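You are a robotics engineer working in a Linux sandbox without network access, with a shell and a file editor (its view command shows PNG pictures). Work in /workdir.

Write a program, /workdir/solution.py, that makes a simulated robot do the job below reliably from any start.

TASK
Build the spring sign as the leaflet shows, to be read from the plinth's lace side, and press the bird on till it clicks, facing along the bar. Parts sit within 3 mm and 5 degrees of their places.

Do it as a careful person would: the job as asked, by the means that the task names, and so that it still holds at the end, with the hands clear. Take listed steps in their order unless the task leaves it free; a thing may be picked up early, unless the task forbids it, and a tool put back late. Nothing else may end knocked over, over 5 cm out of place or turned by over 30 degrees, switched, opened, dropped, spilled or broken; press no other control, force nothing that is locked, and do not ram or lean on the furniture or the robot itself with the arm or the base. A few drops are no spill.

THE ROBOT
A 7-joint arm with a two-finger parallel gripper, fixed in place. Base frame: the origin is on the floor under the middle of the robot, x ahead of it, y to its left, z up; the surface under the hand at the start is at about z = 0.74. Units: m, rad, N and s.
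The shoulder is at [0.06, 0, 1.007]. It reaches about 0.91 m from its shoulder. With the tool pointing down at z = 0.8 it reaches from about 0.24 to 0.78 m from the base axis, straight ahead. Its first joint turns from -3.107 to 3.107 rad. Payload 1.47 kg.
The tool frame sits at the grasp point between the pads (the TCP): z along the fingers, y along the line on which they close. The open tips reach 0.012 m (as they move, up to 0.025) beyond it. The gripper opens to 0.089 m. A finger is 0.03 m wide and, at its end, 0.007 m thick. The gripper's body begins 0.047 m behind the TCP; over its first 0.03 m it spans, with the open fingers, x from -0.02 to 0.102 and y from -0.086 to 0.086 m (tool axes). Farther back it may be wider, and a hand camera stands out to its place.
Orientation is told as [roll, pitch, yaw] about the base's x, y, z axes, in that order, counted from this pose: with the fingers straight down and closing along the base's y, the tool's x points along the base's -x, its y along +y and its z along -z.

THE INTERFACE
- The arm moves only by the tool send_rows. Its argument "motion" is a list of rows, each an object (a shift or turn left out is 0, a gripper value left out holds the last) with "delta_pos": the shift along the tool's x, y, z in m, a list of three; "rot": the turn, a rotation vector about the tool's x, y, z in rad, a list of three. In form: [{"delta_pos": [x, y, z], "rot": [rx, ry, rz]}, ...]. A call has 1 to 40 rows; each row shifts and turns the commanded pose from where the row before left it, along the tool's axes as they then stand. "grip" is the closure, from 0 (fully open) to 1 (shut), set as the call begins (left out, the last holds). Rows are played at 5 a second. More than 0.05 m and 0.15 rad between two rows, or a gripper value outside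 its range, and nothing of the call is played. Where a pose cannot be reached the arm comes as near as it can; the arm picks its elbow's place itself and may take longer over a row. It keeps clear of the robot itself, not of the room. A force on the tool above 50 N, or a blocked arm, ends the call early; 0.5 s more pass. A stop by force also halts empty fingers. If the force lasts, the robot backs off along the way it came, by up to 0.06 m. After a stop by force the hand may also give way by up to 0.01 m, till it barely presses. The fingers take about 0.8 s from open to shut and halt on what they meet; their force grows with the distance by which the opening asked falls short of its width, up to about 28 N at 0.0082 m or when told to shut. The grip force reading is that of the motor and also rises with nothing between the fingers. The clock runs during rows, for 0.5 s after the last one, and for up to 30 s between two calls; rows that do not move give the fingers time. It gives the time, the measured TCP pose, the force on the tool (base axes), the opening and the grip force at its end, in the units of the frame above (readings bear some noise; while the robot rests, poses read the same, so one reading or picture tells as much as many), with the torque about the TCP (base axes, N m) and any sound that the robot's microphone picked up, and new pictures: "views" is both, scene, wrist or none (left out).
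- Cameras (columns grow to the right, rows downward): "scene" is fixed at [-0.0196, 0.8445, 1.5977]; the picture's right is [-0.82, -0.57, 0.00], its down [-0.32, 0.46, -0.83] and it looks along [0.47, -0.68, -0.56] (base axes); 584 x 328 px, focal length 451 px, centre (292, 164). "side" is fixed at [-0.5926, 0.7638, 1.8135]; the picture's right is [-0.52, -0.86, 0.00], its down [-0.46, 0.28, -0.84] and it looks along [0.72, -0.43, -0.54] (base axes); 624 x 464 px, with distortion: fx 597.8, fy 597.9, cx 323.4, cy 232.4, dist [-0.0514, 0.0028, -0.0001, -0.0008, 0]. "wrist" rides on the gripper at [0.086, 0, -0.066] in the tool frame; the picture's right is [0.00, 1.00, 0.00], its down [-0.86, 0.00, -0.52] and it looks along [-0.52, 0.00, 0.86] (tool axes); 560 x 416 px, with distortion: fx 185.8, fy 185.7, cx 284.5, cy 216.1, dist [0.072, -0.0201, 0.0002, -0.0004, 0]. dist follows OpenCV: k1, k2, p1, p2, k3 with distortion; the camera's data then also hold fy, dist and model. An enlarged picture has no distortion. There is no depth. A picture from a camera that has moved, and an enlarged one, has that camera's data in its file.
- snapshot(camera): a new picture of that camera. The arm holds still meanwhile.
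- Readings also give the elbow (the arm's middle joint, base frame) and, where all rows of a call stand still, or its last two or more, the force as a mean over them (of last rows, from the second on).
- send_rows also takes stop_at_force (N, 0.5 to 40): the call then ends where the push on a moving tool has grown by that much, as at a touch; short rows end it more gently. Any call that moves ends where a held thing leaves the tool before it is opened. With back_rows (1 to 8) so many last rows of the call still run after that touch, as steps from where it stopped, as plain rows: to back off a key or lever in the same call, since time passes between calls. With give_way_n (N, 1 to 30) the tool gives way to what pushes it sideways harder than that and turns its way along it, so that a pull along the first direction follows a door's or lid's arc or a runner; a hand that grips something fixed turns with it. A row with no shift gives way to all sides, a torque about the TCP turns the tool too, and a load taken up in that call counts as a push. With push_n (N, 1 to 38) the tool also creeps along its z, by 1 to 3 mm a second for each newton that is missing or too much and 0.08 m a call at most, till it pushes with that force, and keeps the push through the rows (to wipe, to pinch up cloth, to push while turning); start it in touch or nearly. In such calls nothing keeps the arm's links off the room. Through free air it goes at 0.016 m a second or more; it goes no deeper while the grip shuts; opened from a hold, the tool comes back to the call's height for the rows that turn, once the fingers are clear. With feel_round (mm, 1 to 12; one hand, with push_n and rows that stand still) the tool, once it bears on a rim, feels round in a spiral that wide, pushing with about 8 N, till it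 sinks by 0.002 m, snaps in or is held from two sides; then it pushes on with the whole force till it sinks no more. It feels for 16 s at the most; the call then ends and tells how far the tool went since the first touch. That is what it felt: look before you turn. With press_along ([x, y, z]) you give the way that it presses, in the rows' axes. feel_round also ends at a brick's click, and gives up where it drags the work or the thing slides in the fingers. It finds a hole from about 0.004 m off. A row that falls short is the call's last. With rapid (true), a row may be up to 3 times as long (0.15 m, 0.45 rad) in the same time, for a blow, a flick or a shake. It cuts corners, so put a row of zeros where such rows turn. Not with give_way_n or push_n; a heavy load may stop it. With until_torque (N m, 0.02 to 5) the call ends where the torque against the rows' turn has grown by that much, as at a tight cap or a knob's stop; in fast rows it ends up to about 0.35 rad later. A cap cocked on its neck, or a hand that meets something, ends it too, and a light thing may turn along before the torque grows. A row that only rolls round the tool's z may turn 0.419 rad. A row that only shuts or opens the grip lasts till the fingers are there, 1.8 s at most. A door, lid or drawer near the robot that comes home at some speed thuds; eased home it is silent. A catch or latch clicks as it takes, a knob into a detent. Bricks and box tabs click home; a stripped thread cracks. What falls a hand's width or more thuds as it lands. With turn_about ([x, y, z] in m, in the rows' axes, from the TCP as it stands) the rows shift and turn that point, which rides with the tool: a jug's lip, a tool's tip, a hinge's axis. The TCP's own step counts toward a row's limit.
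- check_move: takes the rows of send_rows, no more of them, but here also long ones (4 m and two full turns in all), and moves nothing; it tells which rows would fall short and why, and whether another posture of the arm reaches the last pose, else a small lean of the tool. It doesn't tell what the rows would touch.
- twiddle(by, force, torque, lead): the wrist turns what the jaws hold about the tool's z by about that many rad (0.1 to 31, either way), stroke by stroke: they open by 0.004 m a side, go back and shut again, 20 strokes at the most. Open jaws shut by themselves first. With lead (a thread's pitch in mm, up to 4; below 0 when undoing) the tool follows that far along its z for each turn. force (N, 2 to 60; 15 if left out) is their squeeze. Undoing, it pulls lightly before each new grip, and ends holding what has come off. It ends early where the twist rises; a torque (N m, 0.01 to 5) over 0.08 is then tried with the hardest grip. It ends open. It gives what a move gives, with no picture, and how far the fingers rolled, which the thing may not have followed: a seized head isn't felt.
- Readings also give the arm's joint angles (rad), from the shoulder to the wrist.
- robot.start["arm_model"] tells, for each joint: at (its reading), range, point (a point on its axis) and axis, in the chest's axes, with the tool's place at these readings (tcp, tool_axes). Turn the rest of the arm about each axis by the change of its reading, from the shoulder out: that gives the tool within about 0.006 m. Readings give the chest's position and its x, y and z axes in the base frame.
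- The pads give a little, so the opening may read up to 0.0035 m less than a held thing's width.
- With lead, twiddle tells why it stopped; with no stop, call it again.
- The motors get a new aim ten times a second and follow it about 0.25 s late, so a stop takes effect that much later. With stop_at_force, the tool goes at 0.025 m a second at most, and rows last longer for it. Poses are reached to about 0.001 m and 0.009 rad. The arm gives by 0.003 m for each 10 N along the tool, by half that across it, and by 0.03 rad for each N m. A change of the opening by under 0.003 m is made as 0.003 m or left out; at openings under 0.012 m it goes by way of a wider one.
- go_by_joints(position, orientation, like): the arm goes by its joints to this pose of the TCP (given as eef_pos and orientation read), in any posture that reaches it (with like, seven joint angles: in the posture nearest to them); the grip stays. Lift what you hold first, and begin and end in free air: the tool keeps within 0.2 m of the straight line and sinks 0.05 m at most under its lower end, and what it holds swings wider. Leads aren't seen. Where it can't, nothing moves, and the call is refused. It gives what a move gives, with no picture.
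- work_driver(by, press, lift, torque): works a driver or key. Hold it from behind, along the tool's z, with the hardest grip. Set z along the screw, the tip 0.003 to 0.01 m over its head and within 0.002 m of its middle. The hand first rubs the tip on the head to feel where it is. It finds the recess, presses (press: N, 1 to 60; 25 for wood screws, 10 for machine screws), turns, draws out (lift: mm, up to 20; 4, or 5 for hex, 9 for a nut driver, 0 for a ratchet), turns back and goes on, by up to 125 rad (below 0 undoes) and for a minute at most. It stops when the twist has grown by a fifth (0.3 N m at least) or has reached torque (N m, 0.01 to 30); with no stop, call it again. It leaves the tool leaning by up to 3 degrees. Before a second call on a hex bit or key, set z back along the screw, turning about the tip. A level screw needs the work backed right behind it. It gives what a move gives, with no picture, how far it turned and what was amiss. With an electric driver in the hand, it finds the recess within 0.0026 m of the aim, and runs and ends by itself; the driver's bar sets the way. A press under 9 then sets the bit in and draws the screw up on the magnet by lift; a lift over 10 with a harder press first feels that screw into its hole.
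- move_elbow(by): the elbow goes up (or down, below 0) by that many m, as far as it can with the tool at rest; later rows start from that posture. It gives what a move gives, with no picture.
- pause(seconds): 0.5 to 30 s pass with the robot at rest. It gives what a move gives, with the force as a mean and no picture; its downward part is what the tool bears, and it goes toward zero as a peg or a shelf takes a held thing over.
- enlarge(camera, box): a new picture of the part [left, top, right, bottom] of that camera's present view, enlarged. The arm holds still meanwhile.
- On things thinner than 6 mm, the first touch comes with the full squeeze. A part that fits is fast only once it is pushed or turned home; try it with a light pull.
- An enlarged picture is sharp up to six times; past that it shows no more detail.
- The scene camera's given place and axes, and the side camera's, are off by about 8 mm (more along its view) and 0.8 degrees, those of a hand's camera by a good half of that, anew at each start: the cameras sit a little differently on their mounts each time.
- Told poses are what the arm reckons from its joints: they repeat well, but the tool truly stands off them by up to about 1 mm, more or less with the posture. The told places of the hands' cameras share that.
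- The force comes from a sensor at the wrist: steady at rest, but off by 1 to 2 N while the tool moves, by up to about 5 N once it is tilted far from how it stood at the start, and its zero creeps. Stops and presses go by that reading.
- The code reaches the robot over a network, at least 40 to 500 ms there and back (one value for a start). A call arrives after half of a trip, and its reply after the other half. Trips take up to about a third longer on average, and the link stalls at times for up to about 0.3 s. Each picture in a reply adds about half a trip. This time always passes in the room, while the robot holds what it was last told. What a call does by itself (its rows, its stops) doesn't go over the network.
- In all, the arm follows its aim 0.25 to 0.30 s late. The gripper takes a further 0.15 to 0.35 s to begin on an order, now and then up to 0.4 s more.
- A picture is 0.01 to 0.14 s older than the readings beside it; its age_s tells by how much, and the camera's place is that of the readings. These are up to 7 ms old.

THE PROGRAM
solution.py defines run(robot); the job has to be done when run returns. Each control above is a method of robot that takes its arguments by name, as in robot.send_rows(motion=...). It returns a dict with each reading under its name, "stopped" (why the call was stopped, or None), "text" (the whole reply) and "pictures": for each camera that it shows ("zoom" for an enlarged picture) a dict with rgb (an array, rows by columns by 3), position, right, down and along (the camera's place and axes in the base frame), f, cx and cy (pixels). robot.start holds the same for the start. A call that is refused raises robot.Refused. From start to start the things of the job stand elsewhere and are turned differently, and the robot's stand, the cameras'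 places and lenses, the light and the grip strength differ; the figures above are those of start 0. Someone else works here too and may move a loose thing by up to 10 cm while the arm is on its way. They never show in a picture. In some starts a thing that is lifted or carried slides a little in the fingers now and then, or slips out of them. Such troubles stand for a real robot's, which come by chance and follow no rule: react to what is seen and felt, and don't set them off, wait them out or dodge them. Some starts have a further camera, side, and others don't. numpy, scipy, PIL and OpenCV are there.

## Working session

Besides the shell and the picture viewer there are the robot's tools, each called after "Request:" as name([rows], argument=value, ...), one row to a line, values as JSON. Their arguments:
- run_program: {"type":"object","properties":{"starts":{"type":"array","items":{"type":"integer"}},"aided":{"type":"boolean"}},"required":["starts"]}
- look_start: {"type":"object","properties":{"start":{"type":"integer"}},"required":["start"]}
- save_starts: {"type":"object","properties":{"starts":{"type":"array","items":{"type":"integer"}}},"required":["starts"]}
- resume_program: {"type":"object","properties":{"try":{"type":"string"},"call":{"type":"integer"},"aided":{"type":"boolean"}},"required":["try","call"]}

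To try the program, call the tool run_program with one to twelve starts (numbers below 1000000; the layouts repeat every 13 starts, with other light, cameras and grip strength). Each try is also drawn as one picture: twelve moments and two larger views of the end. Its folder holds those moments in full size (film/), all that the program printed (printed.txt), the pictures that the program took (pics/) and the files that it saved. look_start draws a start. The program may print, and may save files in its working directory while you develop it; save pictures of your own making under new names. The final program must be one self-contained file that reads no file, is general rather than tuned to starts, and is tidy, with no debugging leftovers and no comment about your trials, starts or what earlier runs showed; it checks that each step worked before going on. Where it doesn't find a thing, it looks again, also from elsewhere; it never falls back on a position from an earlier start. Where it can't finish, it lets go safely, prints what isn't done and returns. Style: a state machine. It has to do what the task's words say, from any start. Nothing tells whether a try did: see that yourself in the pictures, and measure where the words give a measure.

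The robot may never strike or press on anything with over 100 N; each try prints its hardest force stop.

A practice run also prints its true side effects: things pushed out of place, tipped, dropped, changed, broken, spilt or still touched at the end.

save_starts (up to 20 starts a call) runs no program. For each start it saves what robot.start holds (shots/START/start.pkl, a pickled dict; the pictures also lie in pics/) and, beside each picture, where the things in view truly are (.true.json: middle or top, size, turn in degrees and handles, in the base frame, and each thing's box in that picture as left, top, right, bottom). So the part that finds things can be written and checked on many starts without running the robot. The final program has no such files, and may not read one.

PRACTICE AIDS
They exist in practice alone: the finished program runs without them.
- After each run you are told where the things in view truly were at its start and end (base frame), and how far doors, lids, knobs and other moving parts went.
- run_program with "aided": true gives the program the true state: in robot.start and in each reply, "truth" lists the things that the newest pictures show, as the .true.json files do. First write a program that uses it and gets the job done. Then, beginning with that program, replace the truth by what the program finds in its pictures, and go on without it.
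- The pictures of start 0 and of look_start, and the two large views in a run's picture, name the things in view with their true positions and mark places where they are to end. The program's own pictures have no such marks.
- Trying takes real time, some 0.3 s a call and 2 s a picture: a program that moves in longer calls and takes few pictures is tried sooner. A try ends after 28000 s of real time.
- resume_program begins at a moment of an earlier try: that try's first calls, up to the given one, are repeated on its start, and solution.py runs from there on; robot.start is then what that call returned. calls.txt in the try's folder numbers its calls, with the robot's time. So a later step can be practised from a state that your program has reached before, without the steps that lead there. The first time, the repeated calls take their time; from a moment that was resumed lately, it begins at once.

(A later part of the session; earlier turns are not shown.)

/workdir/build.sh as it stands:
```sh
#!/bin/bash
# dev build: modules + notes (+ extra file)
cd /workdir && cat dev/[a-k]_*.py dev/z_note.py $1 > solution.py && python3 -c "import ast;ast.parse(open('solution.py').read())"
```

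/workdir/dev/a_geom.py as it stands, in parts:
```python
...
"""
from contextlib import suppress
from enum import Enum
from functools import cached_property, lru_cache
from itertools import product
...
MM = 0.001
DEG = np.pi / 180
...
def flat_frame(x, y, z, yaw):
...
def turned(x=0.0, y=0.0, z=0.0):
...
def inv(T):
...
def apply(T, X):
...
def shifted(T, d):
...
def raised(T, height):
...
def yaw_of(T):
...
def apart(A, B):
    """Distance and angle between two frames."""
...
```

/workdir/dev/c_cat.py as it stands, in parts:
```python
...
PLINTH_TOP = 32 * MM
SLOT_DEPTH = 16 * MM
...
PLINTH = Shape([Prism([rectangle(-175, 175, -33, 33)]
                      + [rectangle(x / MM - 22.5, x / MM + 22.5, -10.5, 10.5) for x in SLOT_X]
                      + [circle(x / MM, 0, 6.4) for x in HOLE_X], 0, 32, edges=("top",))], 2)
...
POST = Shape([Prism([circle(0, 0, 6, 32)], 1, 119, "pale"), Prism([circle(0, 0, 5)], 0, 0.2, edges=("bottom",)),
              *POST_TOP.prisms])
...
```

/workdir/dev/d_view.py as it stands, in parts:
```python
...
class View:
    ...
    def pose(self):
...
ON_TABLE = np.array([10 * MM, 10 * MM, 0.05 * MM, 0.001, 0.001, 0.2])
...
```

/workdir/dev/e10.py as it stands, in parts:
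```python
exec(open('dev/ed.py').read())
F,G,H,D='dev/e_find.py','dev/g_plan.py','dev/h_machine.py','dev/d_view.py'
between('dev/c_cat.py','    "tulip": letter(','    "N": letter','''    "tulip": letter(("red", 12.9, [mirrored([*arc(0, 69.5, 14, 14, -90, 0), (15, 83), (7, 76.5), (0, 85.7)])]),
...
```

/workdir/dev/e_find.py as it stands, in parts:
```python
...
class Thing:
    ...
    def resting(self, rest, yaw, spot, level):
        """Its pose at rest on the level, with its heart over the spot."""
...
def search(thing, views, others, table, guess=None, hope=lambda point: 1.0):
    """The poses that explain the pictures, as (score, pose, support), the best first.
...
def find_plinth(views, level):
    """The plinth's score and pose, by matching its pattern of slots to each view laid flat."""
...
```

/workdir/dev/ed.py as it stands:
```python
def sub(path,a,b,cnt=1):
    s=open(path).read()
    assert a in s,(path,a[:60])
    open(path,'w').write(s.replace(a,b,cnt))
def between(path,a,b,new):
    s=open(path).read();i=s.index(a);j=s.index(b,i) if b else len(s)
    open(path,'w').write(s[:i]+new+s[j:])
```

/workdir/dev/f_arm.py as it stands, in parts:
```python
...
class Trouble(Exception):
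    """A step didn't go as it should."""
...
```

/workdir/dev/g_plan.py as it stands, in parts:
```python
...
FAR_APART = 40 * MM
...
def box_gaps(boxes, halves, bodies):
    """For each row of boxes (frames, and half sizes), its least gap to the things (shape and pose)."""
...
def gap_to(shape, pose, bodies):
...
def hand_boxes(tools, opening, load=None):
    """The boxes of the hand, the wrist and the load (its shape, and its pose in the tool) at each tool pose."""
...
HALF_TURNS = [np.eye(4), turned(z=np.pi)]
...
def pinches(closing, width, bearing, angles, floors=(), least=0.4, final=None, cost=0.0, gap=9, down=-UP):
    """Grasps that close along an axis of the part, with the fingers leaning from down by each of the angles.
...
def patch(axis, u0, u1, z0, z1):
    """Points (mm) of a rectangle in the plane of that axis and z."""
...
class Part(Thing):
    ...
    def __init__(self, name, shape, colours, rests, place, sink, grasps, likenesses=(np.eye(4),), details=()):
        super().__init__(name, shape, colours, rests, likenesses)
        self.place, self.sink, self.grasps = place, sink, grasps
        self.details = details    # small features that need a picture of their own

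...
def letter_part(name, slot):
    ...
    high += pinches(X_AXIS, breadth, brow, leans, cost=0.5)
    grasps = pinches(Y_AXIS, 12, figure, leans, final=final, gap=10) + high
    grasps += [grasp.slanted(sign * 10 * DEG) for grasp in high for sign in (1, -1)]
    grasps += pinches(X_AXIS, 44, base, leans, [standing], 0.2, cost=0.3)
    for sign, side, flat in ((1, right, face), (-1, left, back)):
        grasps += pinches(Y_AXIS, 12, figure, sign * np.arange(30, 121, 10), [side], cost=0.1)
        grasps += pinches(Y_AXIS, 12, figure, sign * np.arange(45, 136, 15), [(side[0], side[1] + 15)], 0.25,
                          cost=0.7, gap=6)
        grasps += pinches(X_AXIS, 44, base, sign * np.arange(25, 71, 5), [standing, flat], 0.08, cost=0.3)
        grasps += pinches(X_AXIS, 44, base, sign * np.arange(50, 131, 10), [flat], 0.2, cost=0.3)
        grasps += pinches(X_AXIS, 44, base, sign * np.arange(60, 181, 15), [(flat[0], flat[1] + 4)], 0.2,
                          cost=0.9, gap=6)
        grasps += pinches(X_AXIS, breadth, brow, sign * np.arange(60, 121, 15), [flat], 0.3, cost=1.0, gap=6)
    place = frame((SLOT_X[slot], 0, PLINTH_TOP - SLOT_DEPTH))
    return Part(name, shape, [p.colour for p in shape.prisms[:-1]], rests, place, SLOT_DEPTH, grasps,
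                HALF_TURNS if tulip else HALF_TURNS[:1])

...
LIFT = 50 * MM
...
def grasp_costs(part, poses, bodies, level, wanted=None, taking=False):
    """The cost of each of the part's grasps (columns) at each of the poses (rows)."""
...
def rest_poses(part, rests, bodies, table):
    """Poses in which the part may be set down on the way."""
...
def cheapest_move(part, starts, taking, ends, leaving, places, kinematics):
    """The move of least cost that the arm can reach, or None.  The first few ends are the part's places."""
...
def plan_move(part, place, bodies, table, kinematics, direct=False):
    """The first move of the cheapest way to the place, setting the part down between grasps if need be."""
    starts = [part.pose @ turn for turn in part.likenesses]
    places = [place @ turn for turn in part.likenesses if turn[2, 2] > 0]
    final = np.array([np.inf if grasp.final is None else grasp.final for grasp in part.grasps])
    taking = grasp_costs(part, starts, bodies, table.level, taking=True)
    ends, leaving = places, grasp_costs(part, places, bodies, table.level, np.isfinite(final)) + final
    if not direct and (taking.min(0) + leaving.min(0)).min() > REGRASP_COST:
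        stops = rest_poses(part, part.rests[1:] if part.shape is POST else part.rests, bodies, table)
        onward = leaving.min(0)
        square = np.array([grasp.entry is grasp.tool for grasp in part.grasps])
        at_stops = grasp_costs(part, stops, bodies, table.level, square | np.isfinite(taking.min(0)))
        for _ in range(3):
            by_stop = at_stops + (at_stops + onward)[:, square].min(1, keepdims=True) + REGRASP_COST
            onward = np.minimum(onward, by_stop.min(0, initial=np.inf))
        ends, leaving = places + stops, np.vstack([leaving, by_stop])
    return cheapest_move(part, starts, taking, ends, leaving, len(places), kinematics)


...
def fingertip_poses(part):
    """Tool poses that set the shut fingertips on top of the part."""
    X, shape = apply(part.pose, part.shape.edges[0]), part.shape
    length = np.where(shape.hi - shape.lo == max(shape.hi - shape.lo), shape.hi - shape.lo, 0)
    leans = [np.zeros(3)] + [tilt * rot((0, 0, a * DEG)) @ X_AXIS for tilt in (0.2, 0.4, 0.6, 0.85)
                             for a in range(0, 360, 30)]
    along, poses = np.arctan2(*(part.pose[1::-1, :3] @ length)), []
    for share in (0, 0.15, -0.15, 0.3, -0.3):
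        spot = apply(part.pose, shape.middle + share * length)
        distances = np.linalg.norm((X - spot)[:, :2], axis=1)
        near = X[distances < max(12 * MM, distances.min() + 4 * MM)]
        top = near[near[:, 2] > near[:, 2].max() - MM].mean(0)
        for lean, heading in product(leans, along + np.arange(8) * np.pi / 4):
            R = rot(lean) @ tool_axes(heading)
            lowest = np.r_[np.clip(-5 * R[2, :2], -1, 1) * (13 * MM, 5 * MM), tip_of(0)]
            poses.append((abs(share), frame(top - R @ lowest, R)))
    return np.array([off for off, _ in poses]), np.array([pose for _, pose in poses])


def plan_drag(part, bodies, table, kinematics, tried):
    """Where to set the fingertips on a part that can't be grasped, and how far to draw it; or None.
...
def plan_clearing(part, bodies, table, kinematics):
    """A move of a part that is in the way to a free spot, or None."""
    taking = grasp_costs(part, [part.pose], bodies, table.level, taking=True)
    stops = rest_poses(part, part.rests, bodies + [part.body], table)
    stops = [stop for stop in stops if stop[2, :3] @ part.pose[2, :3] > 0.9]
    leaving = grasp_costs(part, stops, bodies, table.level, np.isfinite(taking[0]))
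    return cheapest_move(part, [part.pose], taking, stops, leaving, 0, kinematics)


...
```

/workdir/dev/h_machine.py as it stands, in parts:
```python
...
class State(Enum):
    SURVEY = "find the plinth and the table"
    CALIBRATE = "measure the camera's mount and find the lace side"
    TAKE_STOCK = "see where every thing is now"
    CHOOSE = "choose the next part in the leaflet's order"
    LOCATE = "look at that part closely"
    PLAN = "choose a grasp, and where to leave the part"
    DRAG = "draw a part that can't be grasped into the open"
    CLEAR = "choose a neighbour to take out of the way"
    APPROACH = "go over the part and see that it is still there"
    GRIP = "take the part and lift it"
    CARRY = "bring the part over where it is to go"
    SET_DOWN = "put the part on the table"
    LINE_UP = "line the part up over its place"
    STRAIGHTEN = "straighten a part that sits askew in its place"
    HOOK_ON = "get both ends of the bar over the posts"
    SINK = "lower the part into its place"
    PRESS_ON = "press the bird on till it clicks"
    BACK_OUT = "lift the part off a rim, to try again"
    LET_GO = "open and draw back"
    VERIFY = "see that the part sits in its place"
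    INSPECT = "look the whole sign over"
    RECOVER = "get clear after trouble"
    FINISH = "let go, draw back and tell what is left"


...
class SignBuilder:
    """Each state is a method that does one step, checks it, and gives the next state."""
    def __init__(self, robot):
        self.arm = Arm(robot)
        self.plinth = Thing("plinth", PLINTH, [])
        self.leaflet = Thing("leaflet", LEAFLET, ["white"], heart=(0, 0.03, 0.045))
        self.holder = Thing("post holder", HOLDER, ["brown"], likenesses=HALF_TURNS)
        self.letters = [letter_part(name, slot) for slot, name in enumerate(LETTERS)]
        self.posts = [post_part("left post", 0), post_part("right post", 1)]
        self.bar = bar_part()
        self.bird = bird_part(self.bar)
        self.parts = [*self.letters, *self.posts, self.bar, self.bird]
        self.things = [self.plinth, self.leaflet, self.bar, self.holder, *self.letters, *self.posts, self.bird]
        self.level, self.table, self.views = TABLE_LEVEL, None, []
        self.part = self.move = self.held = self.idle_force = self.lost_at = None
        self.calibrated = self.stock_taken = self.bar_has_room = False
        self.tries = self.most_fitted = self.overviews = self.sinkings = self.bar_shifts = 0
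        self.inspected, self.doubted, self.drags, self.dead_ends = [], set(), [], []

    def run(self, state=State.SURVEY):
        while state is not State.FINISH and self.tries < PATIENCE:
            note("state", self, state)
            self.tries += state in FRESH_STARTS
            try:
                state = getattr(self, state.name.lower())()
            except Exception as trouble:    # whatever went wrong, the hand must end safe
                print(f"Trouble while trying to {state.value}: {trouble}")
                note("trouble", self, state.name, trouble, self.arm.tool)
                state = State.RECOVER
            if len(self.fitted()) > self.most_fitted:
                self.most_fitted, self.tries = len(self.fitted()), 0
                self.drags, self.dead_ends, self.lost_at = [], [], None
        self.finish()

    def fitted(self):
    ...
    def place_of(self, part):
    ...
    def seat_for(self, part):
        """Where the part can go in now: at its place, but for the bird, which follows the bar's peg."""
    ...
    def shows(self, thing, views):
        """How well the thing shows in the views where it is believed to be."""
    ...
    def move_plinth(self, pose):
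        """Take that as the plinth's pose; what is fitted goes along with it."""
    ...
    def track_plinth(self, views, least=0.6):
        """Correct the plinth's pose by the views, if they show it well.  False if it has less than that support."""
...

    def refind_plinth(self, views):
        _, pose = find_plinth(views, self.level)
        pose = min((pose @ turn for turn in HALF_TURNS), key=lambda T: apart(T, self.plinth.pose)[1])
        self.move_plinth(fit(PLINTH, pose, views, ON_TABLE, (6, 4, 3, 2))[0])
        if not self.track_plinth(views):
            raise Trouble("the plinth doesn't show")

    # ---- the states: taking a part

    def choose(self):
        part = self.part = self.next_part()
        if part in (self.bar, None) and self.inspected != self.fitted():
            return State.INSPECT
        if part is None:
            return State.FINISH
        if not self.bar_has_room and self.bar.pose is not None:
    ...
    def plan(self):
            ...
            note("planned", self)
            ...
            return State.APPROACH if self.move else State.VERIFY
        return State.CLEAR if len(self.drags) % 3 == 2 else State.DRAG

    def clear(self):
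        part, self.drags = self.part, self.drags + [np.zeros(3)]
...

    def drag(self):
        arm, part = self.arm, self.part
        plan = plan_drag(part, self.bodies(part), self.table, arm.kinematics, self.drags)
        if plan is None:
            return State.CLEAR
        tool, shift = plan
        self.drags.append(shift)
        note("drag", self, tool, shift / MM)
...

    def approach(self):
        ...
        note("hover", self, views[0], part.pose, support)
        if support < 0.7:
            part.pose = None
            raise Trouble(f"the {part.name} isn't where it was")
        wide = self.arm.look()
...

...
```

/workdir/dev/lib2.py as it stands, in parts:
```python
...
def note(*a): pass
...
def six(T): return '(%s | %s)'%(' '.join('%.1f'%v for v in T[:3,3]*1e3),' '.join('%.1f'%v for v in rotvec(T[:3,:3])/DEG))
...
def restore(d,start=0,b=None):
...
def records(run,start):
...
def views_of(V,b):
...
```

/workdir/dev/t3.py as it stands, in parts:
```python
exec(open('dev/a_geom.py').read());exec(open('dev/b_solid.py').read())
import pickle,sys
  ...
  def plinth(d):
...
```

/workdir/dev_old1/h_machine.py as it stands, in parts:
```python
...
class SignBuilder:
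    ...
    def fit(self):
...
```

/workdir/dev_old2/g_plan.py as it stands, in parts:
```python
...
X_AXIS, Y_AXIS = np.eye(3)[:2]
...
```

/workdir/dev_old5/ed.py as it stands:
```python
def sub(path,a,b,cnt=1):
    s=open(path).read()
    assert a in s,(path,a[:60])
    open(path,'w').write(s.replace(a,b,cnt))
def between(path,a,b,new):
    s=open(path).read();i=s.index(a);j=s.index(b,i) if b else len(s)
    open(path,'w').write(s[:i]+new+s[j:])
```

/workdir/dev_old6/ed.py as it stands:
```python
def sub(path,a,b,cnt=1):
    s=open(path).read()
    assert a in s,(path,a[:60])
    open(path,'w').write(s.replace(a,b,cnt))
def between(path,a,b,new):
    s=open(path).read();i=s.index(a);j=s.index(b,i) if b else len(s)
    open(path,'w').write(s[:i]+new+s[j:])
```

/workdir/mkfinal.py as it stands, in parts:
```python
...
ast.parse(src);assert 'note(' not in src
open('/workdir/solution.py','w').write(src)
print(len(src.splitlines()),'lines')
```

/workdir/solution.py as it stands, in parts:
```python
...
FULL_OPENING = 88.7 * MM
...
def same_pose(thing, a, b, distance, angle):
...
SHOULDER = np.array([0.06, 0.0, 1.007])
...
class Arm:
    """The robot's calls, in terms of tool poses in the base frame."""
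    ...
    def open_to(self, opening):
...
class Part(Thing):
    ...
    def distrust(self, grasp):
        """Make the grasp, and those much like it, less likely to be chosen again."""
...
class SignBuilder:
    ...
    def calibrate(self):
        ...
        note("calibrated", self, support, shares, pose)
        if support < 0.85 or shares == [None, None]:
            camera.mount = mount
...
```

```bash
cd /workdir && grep -h "APPROACH the" runs/0*/notes.txt | awk '{print $2,$4,$5,$6,$7,$8,$9,$10,$11,$12}' | cut -c1-70 | tail -12; cat > dev/t43.py <<'E'
exec(open('dev/lib2.py').read())
S=pickle.load(open('runs/033_start57/states.pkl','rb'))
c=min(k for k,v in S.items() if v[0]=='LOCATE');b=restore(S[c][1],57)
for p in b.letters[:5]: p.pose=b.place_of(p);p.fitted=True
G=b.letters[5];K=b.arm.kinematics
print([(t.name,six(t.pose)) for t in (b.holder,b.leaflet,b.bar)])
for side in (3,4):
  for yaw in (0,26,50):
    for flip in (0,180):
        G.pose=G.resting(G.rests[side],(yaw+flip)*DEG,np.array([.886,.365]),b.level)
        G.pose=shifted(G.pose,np.r_[(np.array([.886,.365,0])-apply(G.pose,G.shape.middle))[:2],0])
        if G.pose[0,2]<0 or side==4: continue
        out=[]
        for bodies in (b.bodies(G),b.bodies(G,*b.posts)):
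            tk=grasp_costs(G,[G.pose],bodies,b.level,taking=True)[0]
            d=plan_drag(G,bodies,b.table,K,[])
            out.append((np.isfinite(tk).sum(),round(tk.min(),1),d and (six(d[0]),d[1]*1e3)))
        print(side,yaw+flip,out)
E
python3 dev/t43.py
```

```text
c185 R: APPROACH the bar isn't where it was at
c574 bar: APPROACH the bar isn't where it was at
c173 G: APPROACH the bar isn't where it was at
c110 R: APPROACH the bar isn't where it was at
c438 right post: APPROACH the right post isn't where it
c91 S: APPROACH the bar isn't where it was at
c211 tulip: APPROACH the bar isn't where it was at
c218 G: APPROACH the bar isn't where it was at
c437 R: APPROACH the bar isn't where it was at
c175 G: APPROACH the bar isn't where it was at
c356 right post: APPROACH the bar isn't where it was
c118 S: APPROACH the S isn't where it was at
[('post holder', '(672.3 260.8 740.6 | 0.0 -0.0 -57.4)'), ('leaflet', '(818.8 -3.9 743.1 | -0.0 -0.0 -82.7)'), ('bar', '(713.7 -7.5 740.6 | -0.1 0.0 -87.1)')]
3 0 [(np.int64(0), np.float64(inf), None), (np.int64(0), np.float64(inf), None)]
3 26 [(np.int64(0), np.float64(inf), None), (np.int64(0), np.float64(inf), None)]
3 50 [(np.int64(0), np.float64(inf), None), (np.int64(0), np.float64(inf), None)]
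```

```bash
cd /workdir && cat > dev/t44.py <<'E'
import re,glob,json,numpy as np
n=0
for f in sorted(glob.glob('runs/0*_start*/notes.txt')):
    L=open(f).read().split('\n')
    if not any(' calibrated ' in l for l in L): continue
    n+=1;seen={};touched=set();out=[]
    for l in L:
        m=re.search(r' c(\d+) (\w+) ([^:]*): (.*)',l)
        if not m: continue
        c,w,name,rest=m.groups()
        if w=='closed': touched.add(name)
        if w in('inject',) or w=='trouble' and 'left the tool' in rest: break
        if w in('found','located') and name not in touched and 'post' not in name[-4:] and name!='leaflet':
            p=re.search(r'\(([-\d. ]+) \|',rest);p=np.array(p[1].split(),float) if p else None
            if name in seen and (p is None or np.linalg.norm(p-seen[name])>25): out.append((int(c),w,name,None if p is None else int(np.linalg.norm(p-seen[name]))))
            if p is not None: seen[name]=p
    if out: print(f.split('/')[1],out[:4])
print(n)
E
python3 dev/t44.py
```

```text
018_start5 [(295, 'located', 'bar', 85)]
018_start7 [(280, 'located', 'bar', None)]
67
```

```bash
cd /workdir && cat > dev/t45.py <<'E'
import re,glob,json,numpy as np
N={'S':'pink letter','P':'yellow letter','R':'teal letter','tulip':'wooden tulip','N':'purple letter','G':'blue letter','bar':'hello bar','bird':'wooden bird','post holder':'post holder'}
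def truth(k):
    T={}
    for f in glob.glob(f'shots/{k}/pics/*.true.json'):
        j=json.load(open(f));j=j if isinstance(j,list) else j.get('things',j)
        for t in j: T[t['name']]=np.array(t.get('middle',t.get('top')))[:2]*1e3
    return T
for f in sorted(glob.glob('runs/0*_start*/notes.txt')):
    L=open(f).read().split('\n')
    if not any(' calibrated ' in l for l in L): continue
    T=truth(int(re.search(r'start(\d+)',f)[1])%13);seen=set();out=[]
    for l in L:
        m=re.search(r' c(\d+) (found) ([^:]*): .*?\(([-\d. ]+) \|',l)
        if m and m[3] in N and m[3] not in seen and N[m[3]] in T and int(m[1])<40:
            seen.add(m[3]);d=np.linalg.norm(np.array(m[4].split(),float)[:2]-T[N[m[3]]])
            if d>32: out.append((m[3],int(d)))
    if out: print(f.split('/')[1],out)
E
python3 dev/t45.py
```

```text
Traceback (most recent call last):
  File "/workdir/dev/t45.py", line 12, in <module>
    T=truth(int(re.search(r'start(\d+)',f)[1])%13);seen=set();out=[]
  File "/workdir/dev/t45.py", line 7, in truth
    for t in j: T[t['name']]=np.array(t.get('middle',t.get('top')))[:2]*1e3
                             ~~~~~~~~~~~~~~~~~~~~~~~~~~~~~~~~~~~~~~^^^^
IndexError: too many indices for array: array is 0-dimensional, but 1 were indexed
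```

```bash
cd /workdir && head -c 500 shots/5/pics/000_scene.true.json; echo; sed -i "s/for t in j: T\[t\['name'\]\]=np.array(t.get('middle',t.get('top')))\[:2\]\*1e3/for t in j:\n            if t.get('middle') is not None: T[t['name']]=np.array(t['middle'])[:2]*1e3/" dev/t45.py; python3 dev/t45.py
```

```text
{"time_s": 0.0, "things": [{"name": "pink letter", "centre": [0.553, -0.446, 0.782], "size": [0.044, 0.02, 0.084], "yaw": -110.0, "tilt": 0, "foot_top_z": [0.74, 0.824], "box": [324, 273, 333, 306]}, {"name": "yellow letter", "centre": [0.609, 0.403, 0.782], "size": [0.044, 0.02, 0.084], "yaw": -80.0, "tilt": 0, "foot_top_z": [0.74, 0.823], "box": [254, 95, 264, 120]}, {"name": "teal letter", "centre": [0.596, -0.363, 0.782], "size": [0.044, 0.02, 0.084], "yaw": -23.0, "tilt": 0, "foot_top_z": [
```

```bash
cd /workdir && sed -i "s/'middle'/'centre'/g" dev/t45.py; python3 dev/t45.py; grep -c . dev/t45.py
```

```text
19
```

```bash
cd /workdir && python3 - <<'E'
exec(open('dev/ed.py').read())
g='dev/g_plan.py'
sub(g,"""        grasps += pinches(X_AXIS, 44, base, sign * np.arange(25, 71, 5),""","""        grasps += pinches(Y_AXIS, 20, patch(X_AXIS, -18, 18, 1, 19), sign * np.arange(90, 161, 10), [side], 0.3, cost=0.8)
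        grasps += pinches(X_AXIS, 44, base, sign * np.arange(25, 71, 5),""")
sub(g,"for tilt in (0.2, 0.4, 0.6, 0.85)","for tilt in (0.2, 0.4, 0.6, 0.85, 1.0, 1.15)")
sub(g,"for share in (0, 0.15, -0.15, 0.3, -0.3):","for share in (0, 0.15, -0.15, 0.3, -0.3, 0.42, -0.42):")
E
time python3 dev/t43.py
```

```text
[('post holder', '(672.3 260.8 740.6 | 0.0 -0.0 -57.4)'), ('leaflet', '(818.8 -3.9 743.1 | -0.0 -0.0 -82.7)'), ('bar', '(713.7 -7.5 740.6 | -0.1 0.0 -87.1)')]
3 0 [(np.int64(0), np.float64(inf), ('(833.1 365.0 804.6 | 98.4 98.4 44.5)', array([-140.,    0.,    0.]))), (np.int64(0), np.float64(inf), ('(834.6 365.0 808.8 | 0.0 122.7 -0.0)', array([-140.,    0.,    0.])))]
3 26 [(np.int64(0), np.float64(inf), ('(842.8 349.0 811.3 | 21.7 129.8 9.8)', array([-48.3 ,  12.94,   0.  ]))), (np.int64(1), np.float64(1.7), ('(851.3 346.0 806.4 | 67.2 107.5 36.7)', array([-17.68,  17.68,   0.  ])))]
3 50 [(np.int64(0), np.float64(inf), ('(852.0 331.6 810.7 | 45.4 124.8 20.6)', array([-135.23,   36.23,    0.  ]))), (np.int64(0), np.float64(inf), ('(851.8 343.6 799.6 | 82.1 89.6 53.2)', array([-140.,    0.,    0.])))]
real	0m28.718s
user	0m26.457s
sys	0m0.208s
```

```bash
cd /workdir && python3 - <<'E'
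exec(open('dev/ed.py').read())
h='dev/h_machine.py'
between(h,"    def refind_plinth(self, views):","    # ---- the states: taking a part",'''    def plinth_guesses(self, views):
        """Where a plinth that was moved may be: by its slots, or by the letters that stand in them."""
        pose = find_plinth(views, self.level)[1]
        yield min((pose @ turn for turn in HALF_TURNS), key=lambda T: apart(T, self.plinth.pose)[1])
        shelf = copy(self.table)
        shelf.level += PLINTH_TOP - SLOT_DEPTH
        for part in [part for part in self.letters if part.fitted]:
            for _, pose, _ in search(part, views, [], shelf)[:1]:
                for turn in np.array([0, 2, -2, 4, -4]) * DEG:
                    yield flat_frame(*pose[:2, 3], shelf.level, yaw_of(pose) + turn) @ inv(part.place)

    def refind_plinth(self, views):
        known = self.plinth.pose
        for guess in self.plinth_guesses(views):
            self.move_plinth(guess)
            self.move_plinth(fit(PLINTH, guess, views, ON_TABLE, (6, 4, 3, 2), [p.body for p in self.fitted()])[0])
            if self.track_plinth(views) and all(self.shows(p, views) > 0.2 for p in self.letters if p.fitted):
                return
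            self.move_plinth(known)
        raise Trouble("the plinth doesn't show")

''')
sub('dev/a_geom.py',"from contextlib import suppress\n","from contextlib import suppress\nfrom copy import copy\n")
E
cat > dev/t46.py <<'E'
exec(open('dev/lib2.py').read())
rng=np.random.default_rng(1)
for run,st in (('034',64),('034',66),('034',67),('034',69),('033',58),('033',61),('033',63)):
    for k,c,V,x,d in records(run,st):
        if k!='stock': continue
        b=restore(d,st);n=len(b.fitted())
        if n==0: continue
        vs=views_of(V,b);true=b.plinth.pose.copy();ok0=b.track_plinth(vs);sh=min(b.shows(p,vs) for p in b.letters if p.fitted)
        a=rng.uniform(0,6.28);r=rng.uniform(.03,.1)
        b.move_plinth(shifted(true@turned(z=rng.uniform(-.2,.2)),r*np.array([np.cos(a),np.sin(a),0])));t=time.time()
        ok=b.track_plinth(vs)
        try: b.refind_plinth(vs);res=six(inv(true)@b.plinth.pose)
        except Trouble: res='FAIL'
        print(st,c,n,ok0,'shows %.2f'%sh,'false track' if ok else '',res,'%.0fs'%(time.time()-t))
E
timeout 560 python3 dev/t46.py
```

```text
(no output)
```

```bash
cd /workdir && (timeout 200 python3 -u dev/t46.py; echo rc $?) 2>&1 | tail -30; ls -la runs/034_start64/data.pkl; sed -n '/def plinth_guesses/,/def choose/p' dev/h_machine.py | tail -8
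```

```text
64 274 7 True shows 0.61  (-0.0 1.5 0.3 | -0.1 0.0 0.2) 20s
64 428 9 True shows 0.36  (-0.4 -0.1 -0.4 | -0.1 0.0 -0.1) 21s
66 168 2 True shows 0.76  (0.5 -0.9 -0.1 | -0.0 0.0 -0.1) 4s
66 271 3 True shows 0.73  (0.8 0.1 -0.2 | -0.1 -0.0 -0.2) 5s
66 363 4 True shows 0.61  (0.3 0.3 -0.1 | -0.1 0.0 -0.1) 5s
66 448 6 True shows 0.52  (1.2 -0.4 0.5 | -0.1 -0.1 0.1) 19s
66 520 7 True shows 0.56  (0.2 -1.3 0.9 | 0.0 -0.1 -0.1) 19s
66 596 8 True shows 0.57  (0.1 -0.1 0.5 | 0.1 -0.1 -0.1) 20s
67 134 1 True shows 0.82  (-0.2 -0.9 -0.2 | 0.0 -0.0 -0.1) 4s
67 340 6 True shows 0.56  (-0.3 -1.8 0.2 | 0.1 0.1 0.4) 18s
69 218 4 True shows 0.61  (-0.2 -0.3 0.1 | 0.0 0.1 -0.3) 4s
69 311 6 True shows 0.55  (-1.0 -0.8 1.4 | 0.1 0.1 -0.4) 19s
69 412 8 True shows 0.53  (-0.1 -0.3 -0.0 | 0.0 -0.0 -0.1) 21s
rc 124
-rw-r--r-- 1 agent agent 13612708 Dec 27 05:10 runs/034_start64/data.pkl
            if self.track_plinth(views) and all(self.shows(p, views) > 0.2 for p in self.letters if p.fitted):
                return
            self.move_plinth(known)
        raise Trouble("the plinth doesn't show")

    # ---- the states: taking a part

    def choose(self):
```

```bash
cd /workdir && python3 mkfresh.py 70 "_fp=find_plinth;globals()['find_plinth']=lambda v,l:(1.0,flat_frame(.637,.005,.74,-79*DEG));_d=pickle_cam=None;b.calibrate=lambda:(setattr(b,'calibrated',True),setattr(b.leaflet,'pose',None),fit_mount(b.plinth.pose,b.views),State.TAKE_STOCK)[-1]" && python3 - <<'E'
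# use the mount as calibrated from the try's own first pictures: let the real calibration run, only lower its bar
s=open('/workdir/solution.py').read()
a=s.index(";_d=pickle_cam=None");b=s.index("\n",a)
s=s[:a]+s[b:]
s=s.replace("if support < 0.85 or shares == [None, None]:","if support < 0.5 or shares == [None, None]:")
open('/workdir/solution.py','w').write(s)
E
tail -3 solution.py | cut -c1-200
```

```text
    b=SignBuilder(r);b.arm.wait()
    _fp=find_plinth;globals()['find_plinth']=lambda v,l:(1.0,flat_frame(.637,.005,.74,-79*DEG))
    b.run()
```

Request:
resume_program(try="035_start70", call=360)

```text
start 70: the program ran to its end; ended at 1501 s after 220 calls; force stops 0; side effects: none; picture: runs/038_start70/film.png
truly, at the start (base frame, m): pink letter middle [0.553, -0.446, 0.782], turned -110.0 degrees; yellow letter middle [0.609, 0.403, 0.782], turned -80.0 degrees; teal letter middle [0.596, -0.363, 0.782], turned -23.0 degrees; wooden tulip middle [0.39, 0.064, 0.783], turned 149.0 degrees; purple letter middle [0.719, -0.25, 0.782], turned 101.0 degrees; blue letter middle [0.811, 0.329, 0.782], turned -153.0 degrees; sign post middle [0.66, 0.282, 0.806], turned -57.0 degrees; sign post middle [0.687, 0.24, 0.806], turned -57.0 degrees; hello bar middle [0.715, -0.007, 0.762], turned -87.0 degrees; wooden bird middle [0.418, -0.189, 0.749], turned -158.0 degrees; sign plinth middle [0.637, 0.005, 0.756], turned -79.0 degrees; post holder middle [0.673, 0.261, 0.752], turned -57.0 degrees
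truly, at the end (base frame, m): pink letter middle [0.614, 0.123, 0.798], turned -78.0 degrees; yellow letter middle [0.624, 0.075, 0.798], turned -79.0 degrees; teal letter middle [0.632, 0.028, 0.798], turned -79.0 degrees; wooden tulip middle [0.642, -0.019, 0.799], turned -79.0 degrees; purple letter middle [0.651, -0.066, 0.798], turned -79.0 degrees; blue letter middle [0.896, 0.372, 0.761], turned 27.0 degrees; sign post middle [0.66, 0.282, 0.806], turned -57.0 degrees; sign post middle [0.687, 0.24, 0.806], turned -57.0 degrees; hello bar middle [0.715, -0.007, 0.762], turned -87.0 degrees; wooden bird middle [0.418, -0.189, 0.749], turned -158.0 degrees; sign plinth middle [0.637, 0.005, 0.756], turned -79.0 degrees; post holder middle [0.673, 0.261, 0.752], turned -57.0 degrees
Trouble while trying to choose a neighbour to take out of the way: the G is out of the hand's reach
Trouble while trying to choose a neighbour to take out of the way: the G is out of the hand's reach
Trouble while trying to choose a neighbour to take out of the way: the G is out of the hand's reach
Trouble while trying to choose a neighbour to take out of the way: the G is out of the hand's reach
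Trouble while trying to choose a neighbour to take out of the way: the G is out of the hand's reach
Trouble while trying to choose a neighbour to take out of the way: the G is out of the hand's reach
Trouble while trying to choose a neighbour to take out of the way: the G is out of the hand's reach
Trouble while trying to choose a neighbour to take out of the way: the G is out of the hand's reach
Trouble while trying to choose a neighbour to take out of the way: the G is out of the hand's reach
Trouble while trying to choose a neighbour to take out of the way: the G is out of the hand's reach
Not done: G, left post, right post, bar, bird.
```

```bash
cd /workdir && grep -v -e ' found ' runs/038_start70/notes.txt | grep -v -e verified -e ' base ' | cut -c1-190 | head -34
```

```text
 28 c25 calibrated : sup 0.76 lace [np.float64(0.9977477477477478), None] plinth (636.8 5.0 740.2 | -0.0 -0.0 -79.0)
 73 c49 located G: lead 0.13 (848.1 347.5 762.2 | -115.0 -26.2 -111.4) #11 #12
 81 c49 planned G: none
 83 c49 drag G: (842.3 350.3 810.7 | 151.2 34.5 68.4) [-48.3 -12.9   0. ]
 88 c54 touched G: (1.5 0.7 -0.4 | -0.2 0.1 -0.2) [-0.4 -0.1  0.3]
 88 c55 touched G: (1.5 0.4 -0.0 | -0.3 0.4 -0.2) [-2.1 -1.7  5.4]
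    wiped [828.  344.9 809.3] F [-1.2 -1.8  4.3]
    wiped [810.8 342.1 800.5] F [-0.1 -0.4 -0.2]
 89 c57 dragged G: (-32.5 -8.5 -11.4 | 0.0 0.0 0.0) [-0.1 -0.4 -0.2] 
 96 c63 located G: lead 0.14 (858.9 354.0 761.5 | -113.6 -27.1 -111.3) #13 #14
100 c63 planned G: none
100 c63 trouble G: CLEAR the G is out of the hand's reach at (766.2 278.9 884.7 | -170.6 -36.2 -26.1) from (740.9 350.9 885.6 | -170.7 -36.9 -25.7) w 88.3
127 c79 located G: lead 0.13 (858.3 353.8 761.4 | -114.1 -27.4 -111.0) #15 #16
130 c79 planned G: none
130 c79 trouble G: CLEAR the G is out of the hand's reach at (820.2 321.6 870.5 | -161.8 -34.4 -50.1) from (805.9 359.3 873.0 | -161.7 -34.6 -49.8) w 88.3
153 c96 located G: lead 0.25 (858.3 354.1 761.4 | -114.0 -27.5 -110.9) #17 #18
156 c96 planned G: none
157 c96 trouble G: CLEAR the G is out of the hand's reach at (821.1 322.1 871.0 | -161.9 -34.4 -50.0) from (806.6 361.0 872.6 | -161.4 -34.3 -50.2) w 88.3
178 c113 located G: lead 0.27 (857.2 354.6 761.4 | -114.0 -27.4 -110.9) #19 #20
181 c113 planned G: none
181 c113 trouble G: CLEAR the G is out of the hand's reach at (821.3 322.7 870.9 | -161.8 -34.7 -50.3) from (805.9 360.9 870.5 | -161.9 -34.5 -49.6) w 88.3
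202 c130 located G: lead 0.19 (858.0 354.3 761.4 | -114.0 -27.3 -110.9) #21 #22
206 c130 planned G: none
206 c130 trouble G: CLEAR the G is out of the hand's reach at (820.8 322.5 870.4 | -161.7 -34.5 -50.0) from (808.0 360.3 872.1 | -161.6 -34.5 -49.9) w 88.3
234 c147 located G: lead 0.05 (857.6 354.1 761.4 | -114.0 -27.4 -110.9) #23 #24
240 c149 located G: lead 0.17 (858.0 354.0 761.5 | -114.1 -27.4 -110.9) #25 #26
244 c149 planned G: none
244 c149 trouble G: CLEAR the G is out of the hand's reach at (819.3 320.5 869.7 | -161.9 -34.5 -50.3) from (821.5 323.2 871.6 | -161.8 -34.5 -50.2) w 88.3
265 c166 located G: lead 0.24 (857.8 354.5 761.5 | -114.0 -27.4 -110.9) #27 #28
268 c166 planned G: none
269 c166 trouble G: CLEAR the G is out of the hand's reach at (820.5 321.0 869.6 | -161.5 -34.7 -50.2) from (805.6 361.8 871.2 | -161.6 -34.5 -49.6) w 88.3
290 c183 located G: lead 0.19 (858.3 353.8 761.5 | -114.1 -27.3 -110.9) #29 #30
293 c183 planned G: none
293 c183 trouble G: CLEAR the G is out of the hand's reach at (821.5 322.5 869.5 | -162.2 -34.4 -49.8) from (808.2 359.0 873.3 | -161.7 -34.2 -50.1) w 88.3
```

```bash
cd /workdir && python3 - <<'E'
exec(open('dev/ed.py').read())
g='dev/g_plan.py';h='dev/h_machine.py'
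sub(g,"for share in (0, 0.15, -0.15, 0.3, -0.3, 0.42, -0.42):","for share in (0, 0.15, -0.15, 0.3, -0.3):")
sub(g,"""    stops = rest_poses(part, part.rests, bodies + [part.body], table)
    stops = [stop for stop in stops if stop[2, :3] @ part.pose[2, :3] > 0.9]
    leaving = grasp_costs(part, stops, bodies, table.level, np.isfinite(taking[0]))
    return cheapest_move(part, [part.pose], taking, stops, leaving, 0, kinematics)
""","""    stops = rest_poses(part, part.stops, bodies + [part.body], table)
    leaving = grasp_costs(part, stops, bodies, table.level, np.isfinite(taking).any(0))
    leaving += np.array([2.0 * (stop[2, :3] @ part.pose[2, :3] < 0.9) for stop in stops]).reshape(-1, 1)
    return cheapest_move(part, starts, taking, stops, leaving, 0, kinematics)
""")
sub(g,'''    """A move of a part that is in the way to a free spot, or None."""
    taking = grasp_costs(part, [part.pose], bodies, table.level, taking=True)
''','''    """A move of a part that is in the way to a free spot, or None."""
    starts = [part.pose @ turn for turn in part.likenesses]
    taking = grasp_costs(part, starts, bodies, table.level, taking=True)
''')
sub(g,"rest_poses(part, part.rests[1:] if part.shape is POST else part.rests, bodies, table)","rest_poses(part, part.stops, bodies, table)")
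sub(g,"        self.details = details ","        self.stops = rests[1:] if shape is POST else rests    # the rests that it may be left in\n        self.details = details ")
sub(h,"        return State.CLEAR if len(self.drags) % 3 == 2 else State.DRAG\n","        return State.CLEAR\n")
between(h,"    def clear(self):","    def drag(self):",'''    def in_the_way(self):
        """The loose parts that keep the hand from the part, or those that lie against it if drawing it out has failed."""
        part = self.part
        loose = [other for other in self.parts if other is not part and other.pose is not None and not other.fitted]
        move = plan_move(part, self.seat_for(part), self.bodies(part, *loose), self.table, self.arm.kinematics)
        if move:
            tools = [raised(move.start @ move.grasp.entry, share * LIFT) for share in (0, 0.5, 1, 2)]
            gaps = [box_gaps(*hand_boxes(tools, move.grasp.opening), [other.body]).min() - 5 * MM for other in loose]
        else:
            gaps = [gap_to(*part.body, [other.body]) - FAR_APART * (len(self.drags) % 3 == 2) for other in loose]
        return [loose[k] for k in np.argsort(gaps) if gaps[k] < 0]

    def clear(self):
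        for other in self.in_the_way():
            if self.cleared.count(other) < 2:
                self.move = plan_clearing(other, self.bodies(other), self.table, self.arm.kinematics)
                if self.move:
                    self.part = other
                    self.cleared.append(other)
                    note("planned", self)
                    return State.APPROACH
        return State.DRAG

''')
sub(h,"""        if plan is None:
            return State.CLEAR
""","""        if plan is None:
            self.drags.append(np.zeros(3))
            raise Trouble(f"the {part.name} is out of the hand's reach")
""")
sub(h,"self.drags, self.dead_ends, self.lost_at = [], [], None","self.drags, self.cleared, self.dead_ends, self.lost_at = [], [], [], None")
sub(h,"self.inspected, self.doubted, self.drags, self.dead_ends = [], set(), [], []","self.inspected, self.doubted, self.drags, self.cleared, self.dead_ends = [], set(), [], [], []")
sub(h,'''    DRAG = "draw a part that can't be grasped into the open"
    CLEAR = "choose a neighbour to take out of the way"
''','''    CLEAR = "choose a neighbour to take out of the way"
    DRAG = "draw a part that can't be grasped into the open"
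''')
E
grep -n "plan_aside" -A8 dev/h_machine.py | sed -n '/def plan_aside/,+8p'
cat > dev/t47.py <<'E'
exec(open('dev/lib2.py').read())
S=pickle.load(open('runs/038_start70/states.pkl','rb'))
for c in (49,63):
    b=restore(S[c][1],70);b.cleared=[];b.drags=[];G=b.part;t=time.time()
    print(c,S[c][0],G.name,six(G.pose))
    for k in range(4):
        b.part=G;s=b.plan()
        if s is State.CLEAR: s=b.clear()
        print('  ',s.name,b.part.name,b.move and (b.move.grasp.width,six(b.move.start@b.move.grasp.entry),six(b.move.end)),'%.0fs'%(time.time()-t))
        if b.part is G:
            if s is State.DRAG:
                d=plan_drag(G,b.bodies(G),b.table,b.arm.kinematics,[]);print('   drag',d and (six(d[0]),d[1]*1e3))
            break
        b.part.pose=b.move.end
E
python3 -u dev/t47.py
```

```text
544:    def plan_aside(self):
545-        """Change the move, so that the held part is put on the table at another spot, or else back."""
546-        part, move = self.part, self.move
547-        bodies = self.bodies(part) + [(part.shape, move.end)] * (not move.final)
548-        end = plan_leaving(move.grasp, self.held, rest_poses(part, part.rests, bodies, self.table), bodies,
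549-                           self.level, self.arm.kinematics)
550-        note("aside", self, end)
551-        move.end, move.final = move.start if end is None else end, False
552-
49 DRAG G (848.1 347.5 762.2 | -115.0 -26.2 -111.4)
   APPROACH left post (0.012, '(633.9 287.3 810.6 | 14.1 129.6 -6.5)', '(572.0 310.0 746.2 | -110.4 29.6 110.4)') 15s
   APPROACH right post (0.012, '(672.1 261.2 810.6 | 64.0 116.9 -29.8)', '(490.0 168.0 746.2 | -90.7 52.4 90.7)') 25s
   APPROACH G (0.02, '(852.0 349.4 771.3 | -143.7 -32.8 -79.9)', '(315.2 465.9 762.2 | 110.4 -29.6 110.4)') 30s
63 RECOVER G (858.9 354.0 761.5 | -113.6 -27.1 -111.3)
   DRAG G None 7s
   drag None
```

```bash
cd /workdir && python3 mkfresh.py 70 "globals()['find_plinth']=lambda v,l:(1.0,flat_frame(.637,.005,.74,-79*DEG))" && sed -i 's/if support < 0.85 or shares == \[None, None\]:/if support < 0.5 or shares == [None, None]:/' solution.py && grep -c "support < 0.5 or shares" solution.py
```

```text
1
```

Request:
resume_program(try="035_start70", call=360)

```text
start 70: the program ran to its end; ended at 1997 s after 454 calls; force stops 0; side effects: none; picture: runs/039_start70/film.png
truly, at the start (base frame, m): pink letter middle [0.553, -0.446, 0.782], turned -110.0 degrees; yellow letter middle [0.609, 0.403, 0.782], turned -80.0 degrees; teal letter middle [0.596, -0.363, 0.782], turned -23.0 degrees; wooden tulip middle [0.39, 0.064, 0.783], turned 149.0 degrees; purple letter middle [0.719, -0.25, 0.782], turned 101.0 degrees; blue letter middle [0.811, 0.329, 0.782], turned -153.0 degrees; sign post middle [0.66, 0.282, 0.806], turned -57.0 degrees; sign post middle [0.687, 0.24, 0.806], turned -57.0 degrees; hello bar middle [0.715, -0.007, 0.762], turned -87.0 degrees;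 wooden bird middle [0.418, -0.189, 0.749], turned -158.0 degrees; sign plinth middle [0.637, 0.005, 0.756], turned -79.0 degrees; post holder middle [0.673, 0.261, 0.752], turned -57.0 degrees
truly, at the end (base frame, m): pink letter middle [0.614, 0.123, 0.798], turned -78.0 degrees; yellow letter middle [0.624, 0.075, 0.798], turned -79.0 degrees; teal letter middle [0.632, 0.028, 0.798], turned -79.0 degrees; wooden tulip middle [0.642, -0.019, 0.799], turned -79.0 degrees; purple letter middle [0.651, -0.066, 0.798], turned -79.0 degrees; blue letter middle [0.66, -0.113, 0.798], turned -79.0 degrees; sign post middle [0.607, 0.159, 0.816], turned 25.0 degrees; sign post middle [0.667, -0.15, 0.816], turned -76.0 degrees; hello bar middle [0.637, 0.005, 0.884], turned 101.0 degrees; wooden bird middle [0.637, 0.005, 0.92], turned -79.0 degrees; sign plinth middle [0.637, 0.005, 0.756], turned -79.0 degrees; post holder middle [0.673, 0.261, 0.752], turned -57.0 degrees
Trouble while trying to go over the part and see that it is still there: the G isn't where it was
Trouble while trying to go over the part and see that it is still there: the G isn't where it was
Trouble while trying to go over the part and see that it is still there: the G isn't where it was
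Trouble while trying to go over the part and see that it is still there: the G isn't where it was
Trouble while trying to bring the part over where it is to go: stopped in row 4: the held thing left the tool
The sign is built.
```

```bash
cd /workdir && ./nt 039 70 'G|post' 150 | grep -E "located|planned|hover|trouble|drag" | head -30
```

```text
 71 c49 located G: lead 0.10 (847.8 347.8 762.5 | -114.9 -26.3 -111.6) #11 #12
 78 c49 planned G: none
 82 c49 planned left post: w12 final False cost 3.3 tilt 50>40 end (572.0 310.0 746.7 | -110.4 29.6 110.4)
 87 c52 hover left post: sup 0.94 like 0.58 d (-0.2 0.3 0.2 | 0 0 0) #13
111 c76 located G: lead 0.21 (847.9 347.8 762.5 | -114.8 -26.4 -111.5) #16 #17
114 c76 planned G: none
118 c76 planned right post: w12 final False cost 3.3 tilt 49>40 end (490.0 168.0 746.7 | -90.7 52.4 90.7)
122 c80 hover right post: sup 0.90 like 0.59 d (-0.6 -0.1 -0.3 | 0.1 -0.1 -0.3) #18
137 c101 located G: lead 0.21 (848.0 347.5 762.5 | -114.8 -26.4 -111.5) #21 #22
141 c101 planned G: w20 final False cost 12.8 tilt 58>60 end (315.2 465.9 762.7 | 110.4 -29.6 110.4)
143 c103 hover G: sup 0.92 like 0.76 d (-0.4 -0.6 0.2 | 0.1 0 0) #23
164 c127 located G: lead 0.17 (316.1 464.2 762.7 | 110.4 -29.7 110.3) #26 #27
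168 c127 planned G: w12 final False cost 4.2 tilt 40>50 end (340.0 440.0 740.7 | 0 0 150.0)
172 c129 hover G: sup 0.66 like 0.81 d (-0.3 0.1 -0.2 | 0.7 0 0) #28
172 c129 trouble G: APPROACH the G isn't where it was at (370.8 432.5 834.4 | -37.0 -135.9 -13.0) from (330.3 412.1 887.6 | 153.1 -94.6 0) w 88.8
197 c145 located G: lead 0.18 (316.2 464.4 762.7 | 110.5 -29.6 110.4) #29 #30
200 c145 planned G: w12 final False cost 4.2 tilt 40>50 end (340.0 440.0 740.7 | 0 0 150.0)
204 c148 hover G: sup 0.67 like 0.83 d (-0.3 0.3 0.1 | 0.5 0 0) #31
204 c148 trouble G: APPROACH the G isn't where it was at (371.9 432.9 834.8 | -36.4 -136.0 -13.4) from (332.7 409.9 885.7 | -152.5 95.2 0.5) w 88.8
228 c164 located G: lead 0.17 (316.1 464.6 762.7 | 110.4 -29.7 110.3) #32 #33
232 c164 planned G: w12 final False cost 4.2 tilt 40>50 end (340.0 440.0 740.7 | 0 0 150.0)
235 c167 hover G: sup 0.66 like 0.84 d (-0.2 0.9 0.1 | 0.6 0 0) #34
235 c167 trouble G: APPROACH the G isn't where it was at (371.3 432.9 835.2 | -36.2 -136.0 -13.4) from (332.2 408.3 886.3 | 152.7 -95.0 0.4) w 88.8
259 c183 located G: lead 0.18 (316.1 464.2 762.7 | 110.4 -29.7 110.3) #35 #36
262 c183 planned G: w12 final False cost 4.2 tilt 40>50 end (340.0 440.0 740.7 | 0 0 150.0)
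266 c186 hover G: sup 0.64 like 0.83 d (-0.3 0 -0.1 | 0.5 0 0) #37
266 c186 trouble G: APPROACH the G isn't where it was at (371.8 433.0 834.5 | -36.1 -135.9 -13.1) from (332.9 409.5 887.3 | -152.7 95.1 -0.1) w 88.8
290 c202 located G: lead 0.18 (316.3 464.6 761.9 | 112.2 -29.6 109.3) #38 #39
294 c202 planned G: w12 final False cost 4.2 tilt 41>50 end (340.0 440.0 740.7 | 0 0 150.0)
298 c205 hover G: sup 0.80 like 0.86 d (0.2 0.7 -0.2 | 0.3 0 0) #40
```

```bash
cd /workdir && python3 - <<'E'
exec(open('dev/ed.py').read())
h='dev/h_machine.py'
sub(h,"""        if support < 0.7:
            part.pose = None
""","""        unmoved = same_pose(part, part.pose, move.start, 2 * MM, 0.04) and self.shows(part, views[:1]) > 0.5
        if support < (0.45 if unmoved else 0.7):
            part.pose = None
            part.distrust(move.grasp)
""")
sub(h,"""            tools = [raised(move.start @ move.grasp.entry, share * LIFT) for share in (0, 0.5, 1, 2)]
""","""            tools = [raised(tool, share * LIFT) for share in (0, 0.5, 1, 2)
                     for tool in [move.start @ move.grasp.entry] + [move.end @ move.grasp.tool] * move.final]
""")
sub(h,"The loose parts that keep the hand from the part, or those that lie against it if drawing it out has failed.","The loose parts that keep the hand from the part, or that lie against it if drawing it out has failed.")
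sub(h,"rest_poses(part, part.rests, bodies, self.table), bodies,","rest_poses(part, part.rests, bodies, self.table), bodies,")
E
python3 mkfinal.py; awk 'length>120{print FILENAME":"FNR": "$0}' solution.py
cat > dev/x5.py <<'E'


import random as _r
_r.seed()
_grip=SignBuilder.grip;_follow=Arm.follow;_done=set();_armed=[None]
def _drop(self,b,rows):
    note('inject',b,self.tool)
    _follow(self,rows,grip=float(np.clip(1-(self.opening+.006)/FULL_OPENING,0,1)))
    self.open_to(0)
    raise Trouble('injected')
def grip(self):
    far=np.hypot(*(self.part.pose[:2,3]-SHOULDER[:2]))>.7 and self.part is not self.bar
    state=_grip(self);n=self.part.name
    if state is State.CARRY and n not in _done and _r.random()<(.9 if far else .1):
        _done.add(n)
        _armed[0]=(self,_r.randint(0,4))
    return state
def follow(self,poses,**o):
    if _armed[0] is None: return _follow(self,poses,**o)
    (b,k),_armed[0]=_armed[0],None
    k=min(k,len(poses)//2)
    if k: _follow(self,poses[:k])
    _drop(self,b,poses[k:k+1]*2)
SignBuilder.grip=grip;Arm.follow=follow
E
./build.sh dev/x5.py; python3 -c "print([(s,s%13) for s in range(82,96)])"
```

```text
2257 lines
solution.py:1315:         grasps += pinches(Y_AXIS, 20, patch(X_AXIS, -18, 18, 1, 19), sign * np.arange(90, 161, 10), [side], 0.3, cost=0.8)
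[(82, 4), (83, 5), (84, 6), (85, 7), (86, 8), (87, 9), (88, 10), (89, 11), (90, 12), (91, 0), (92, 1), (93, 2), (94, 3), (95, 4)]
```

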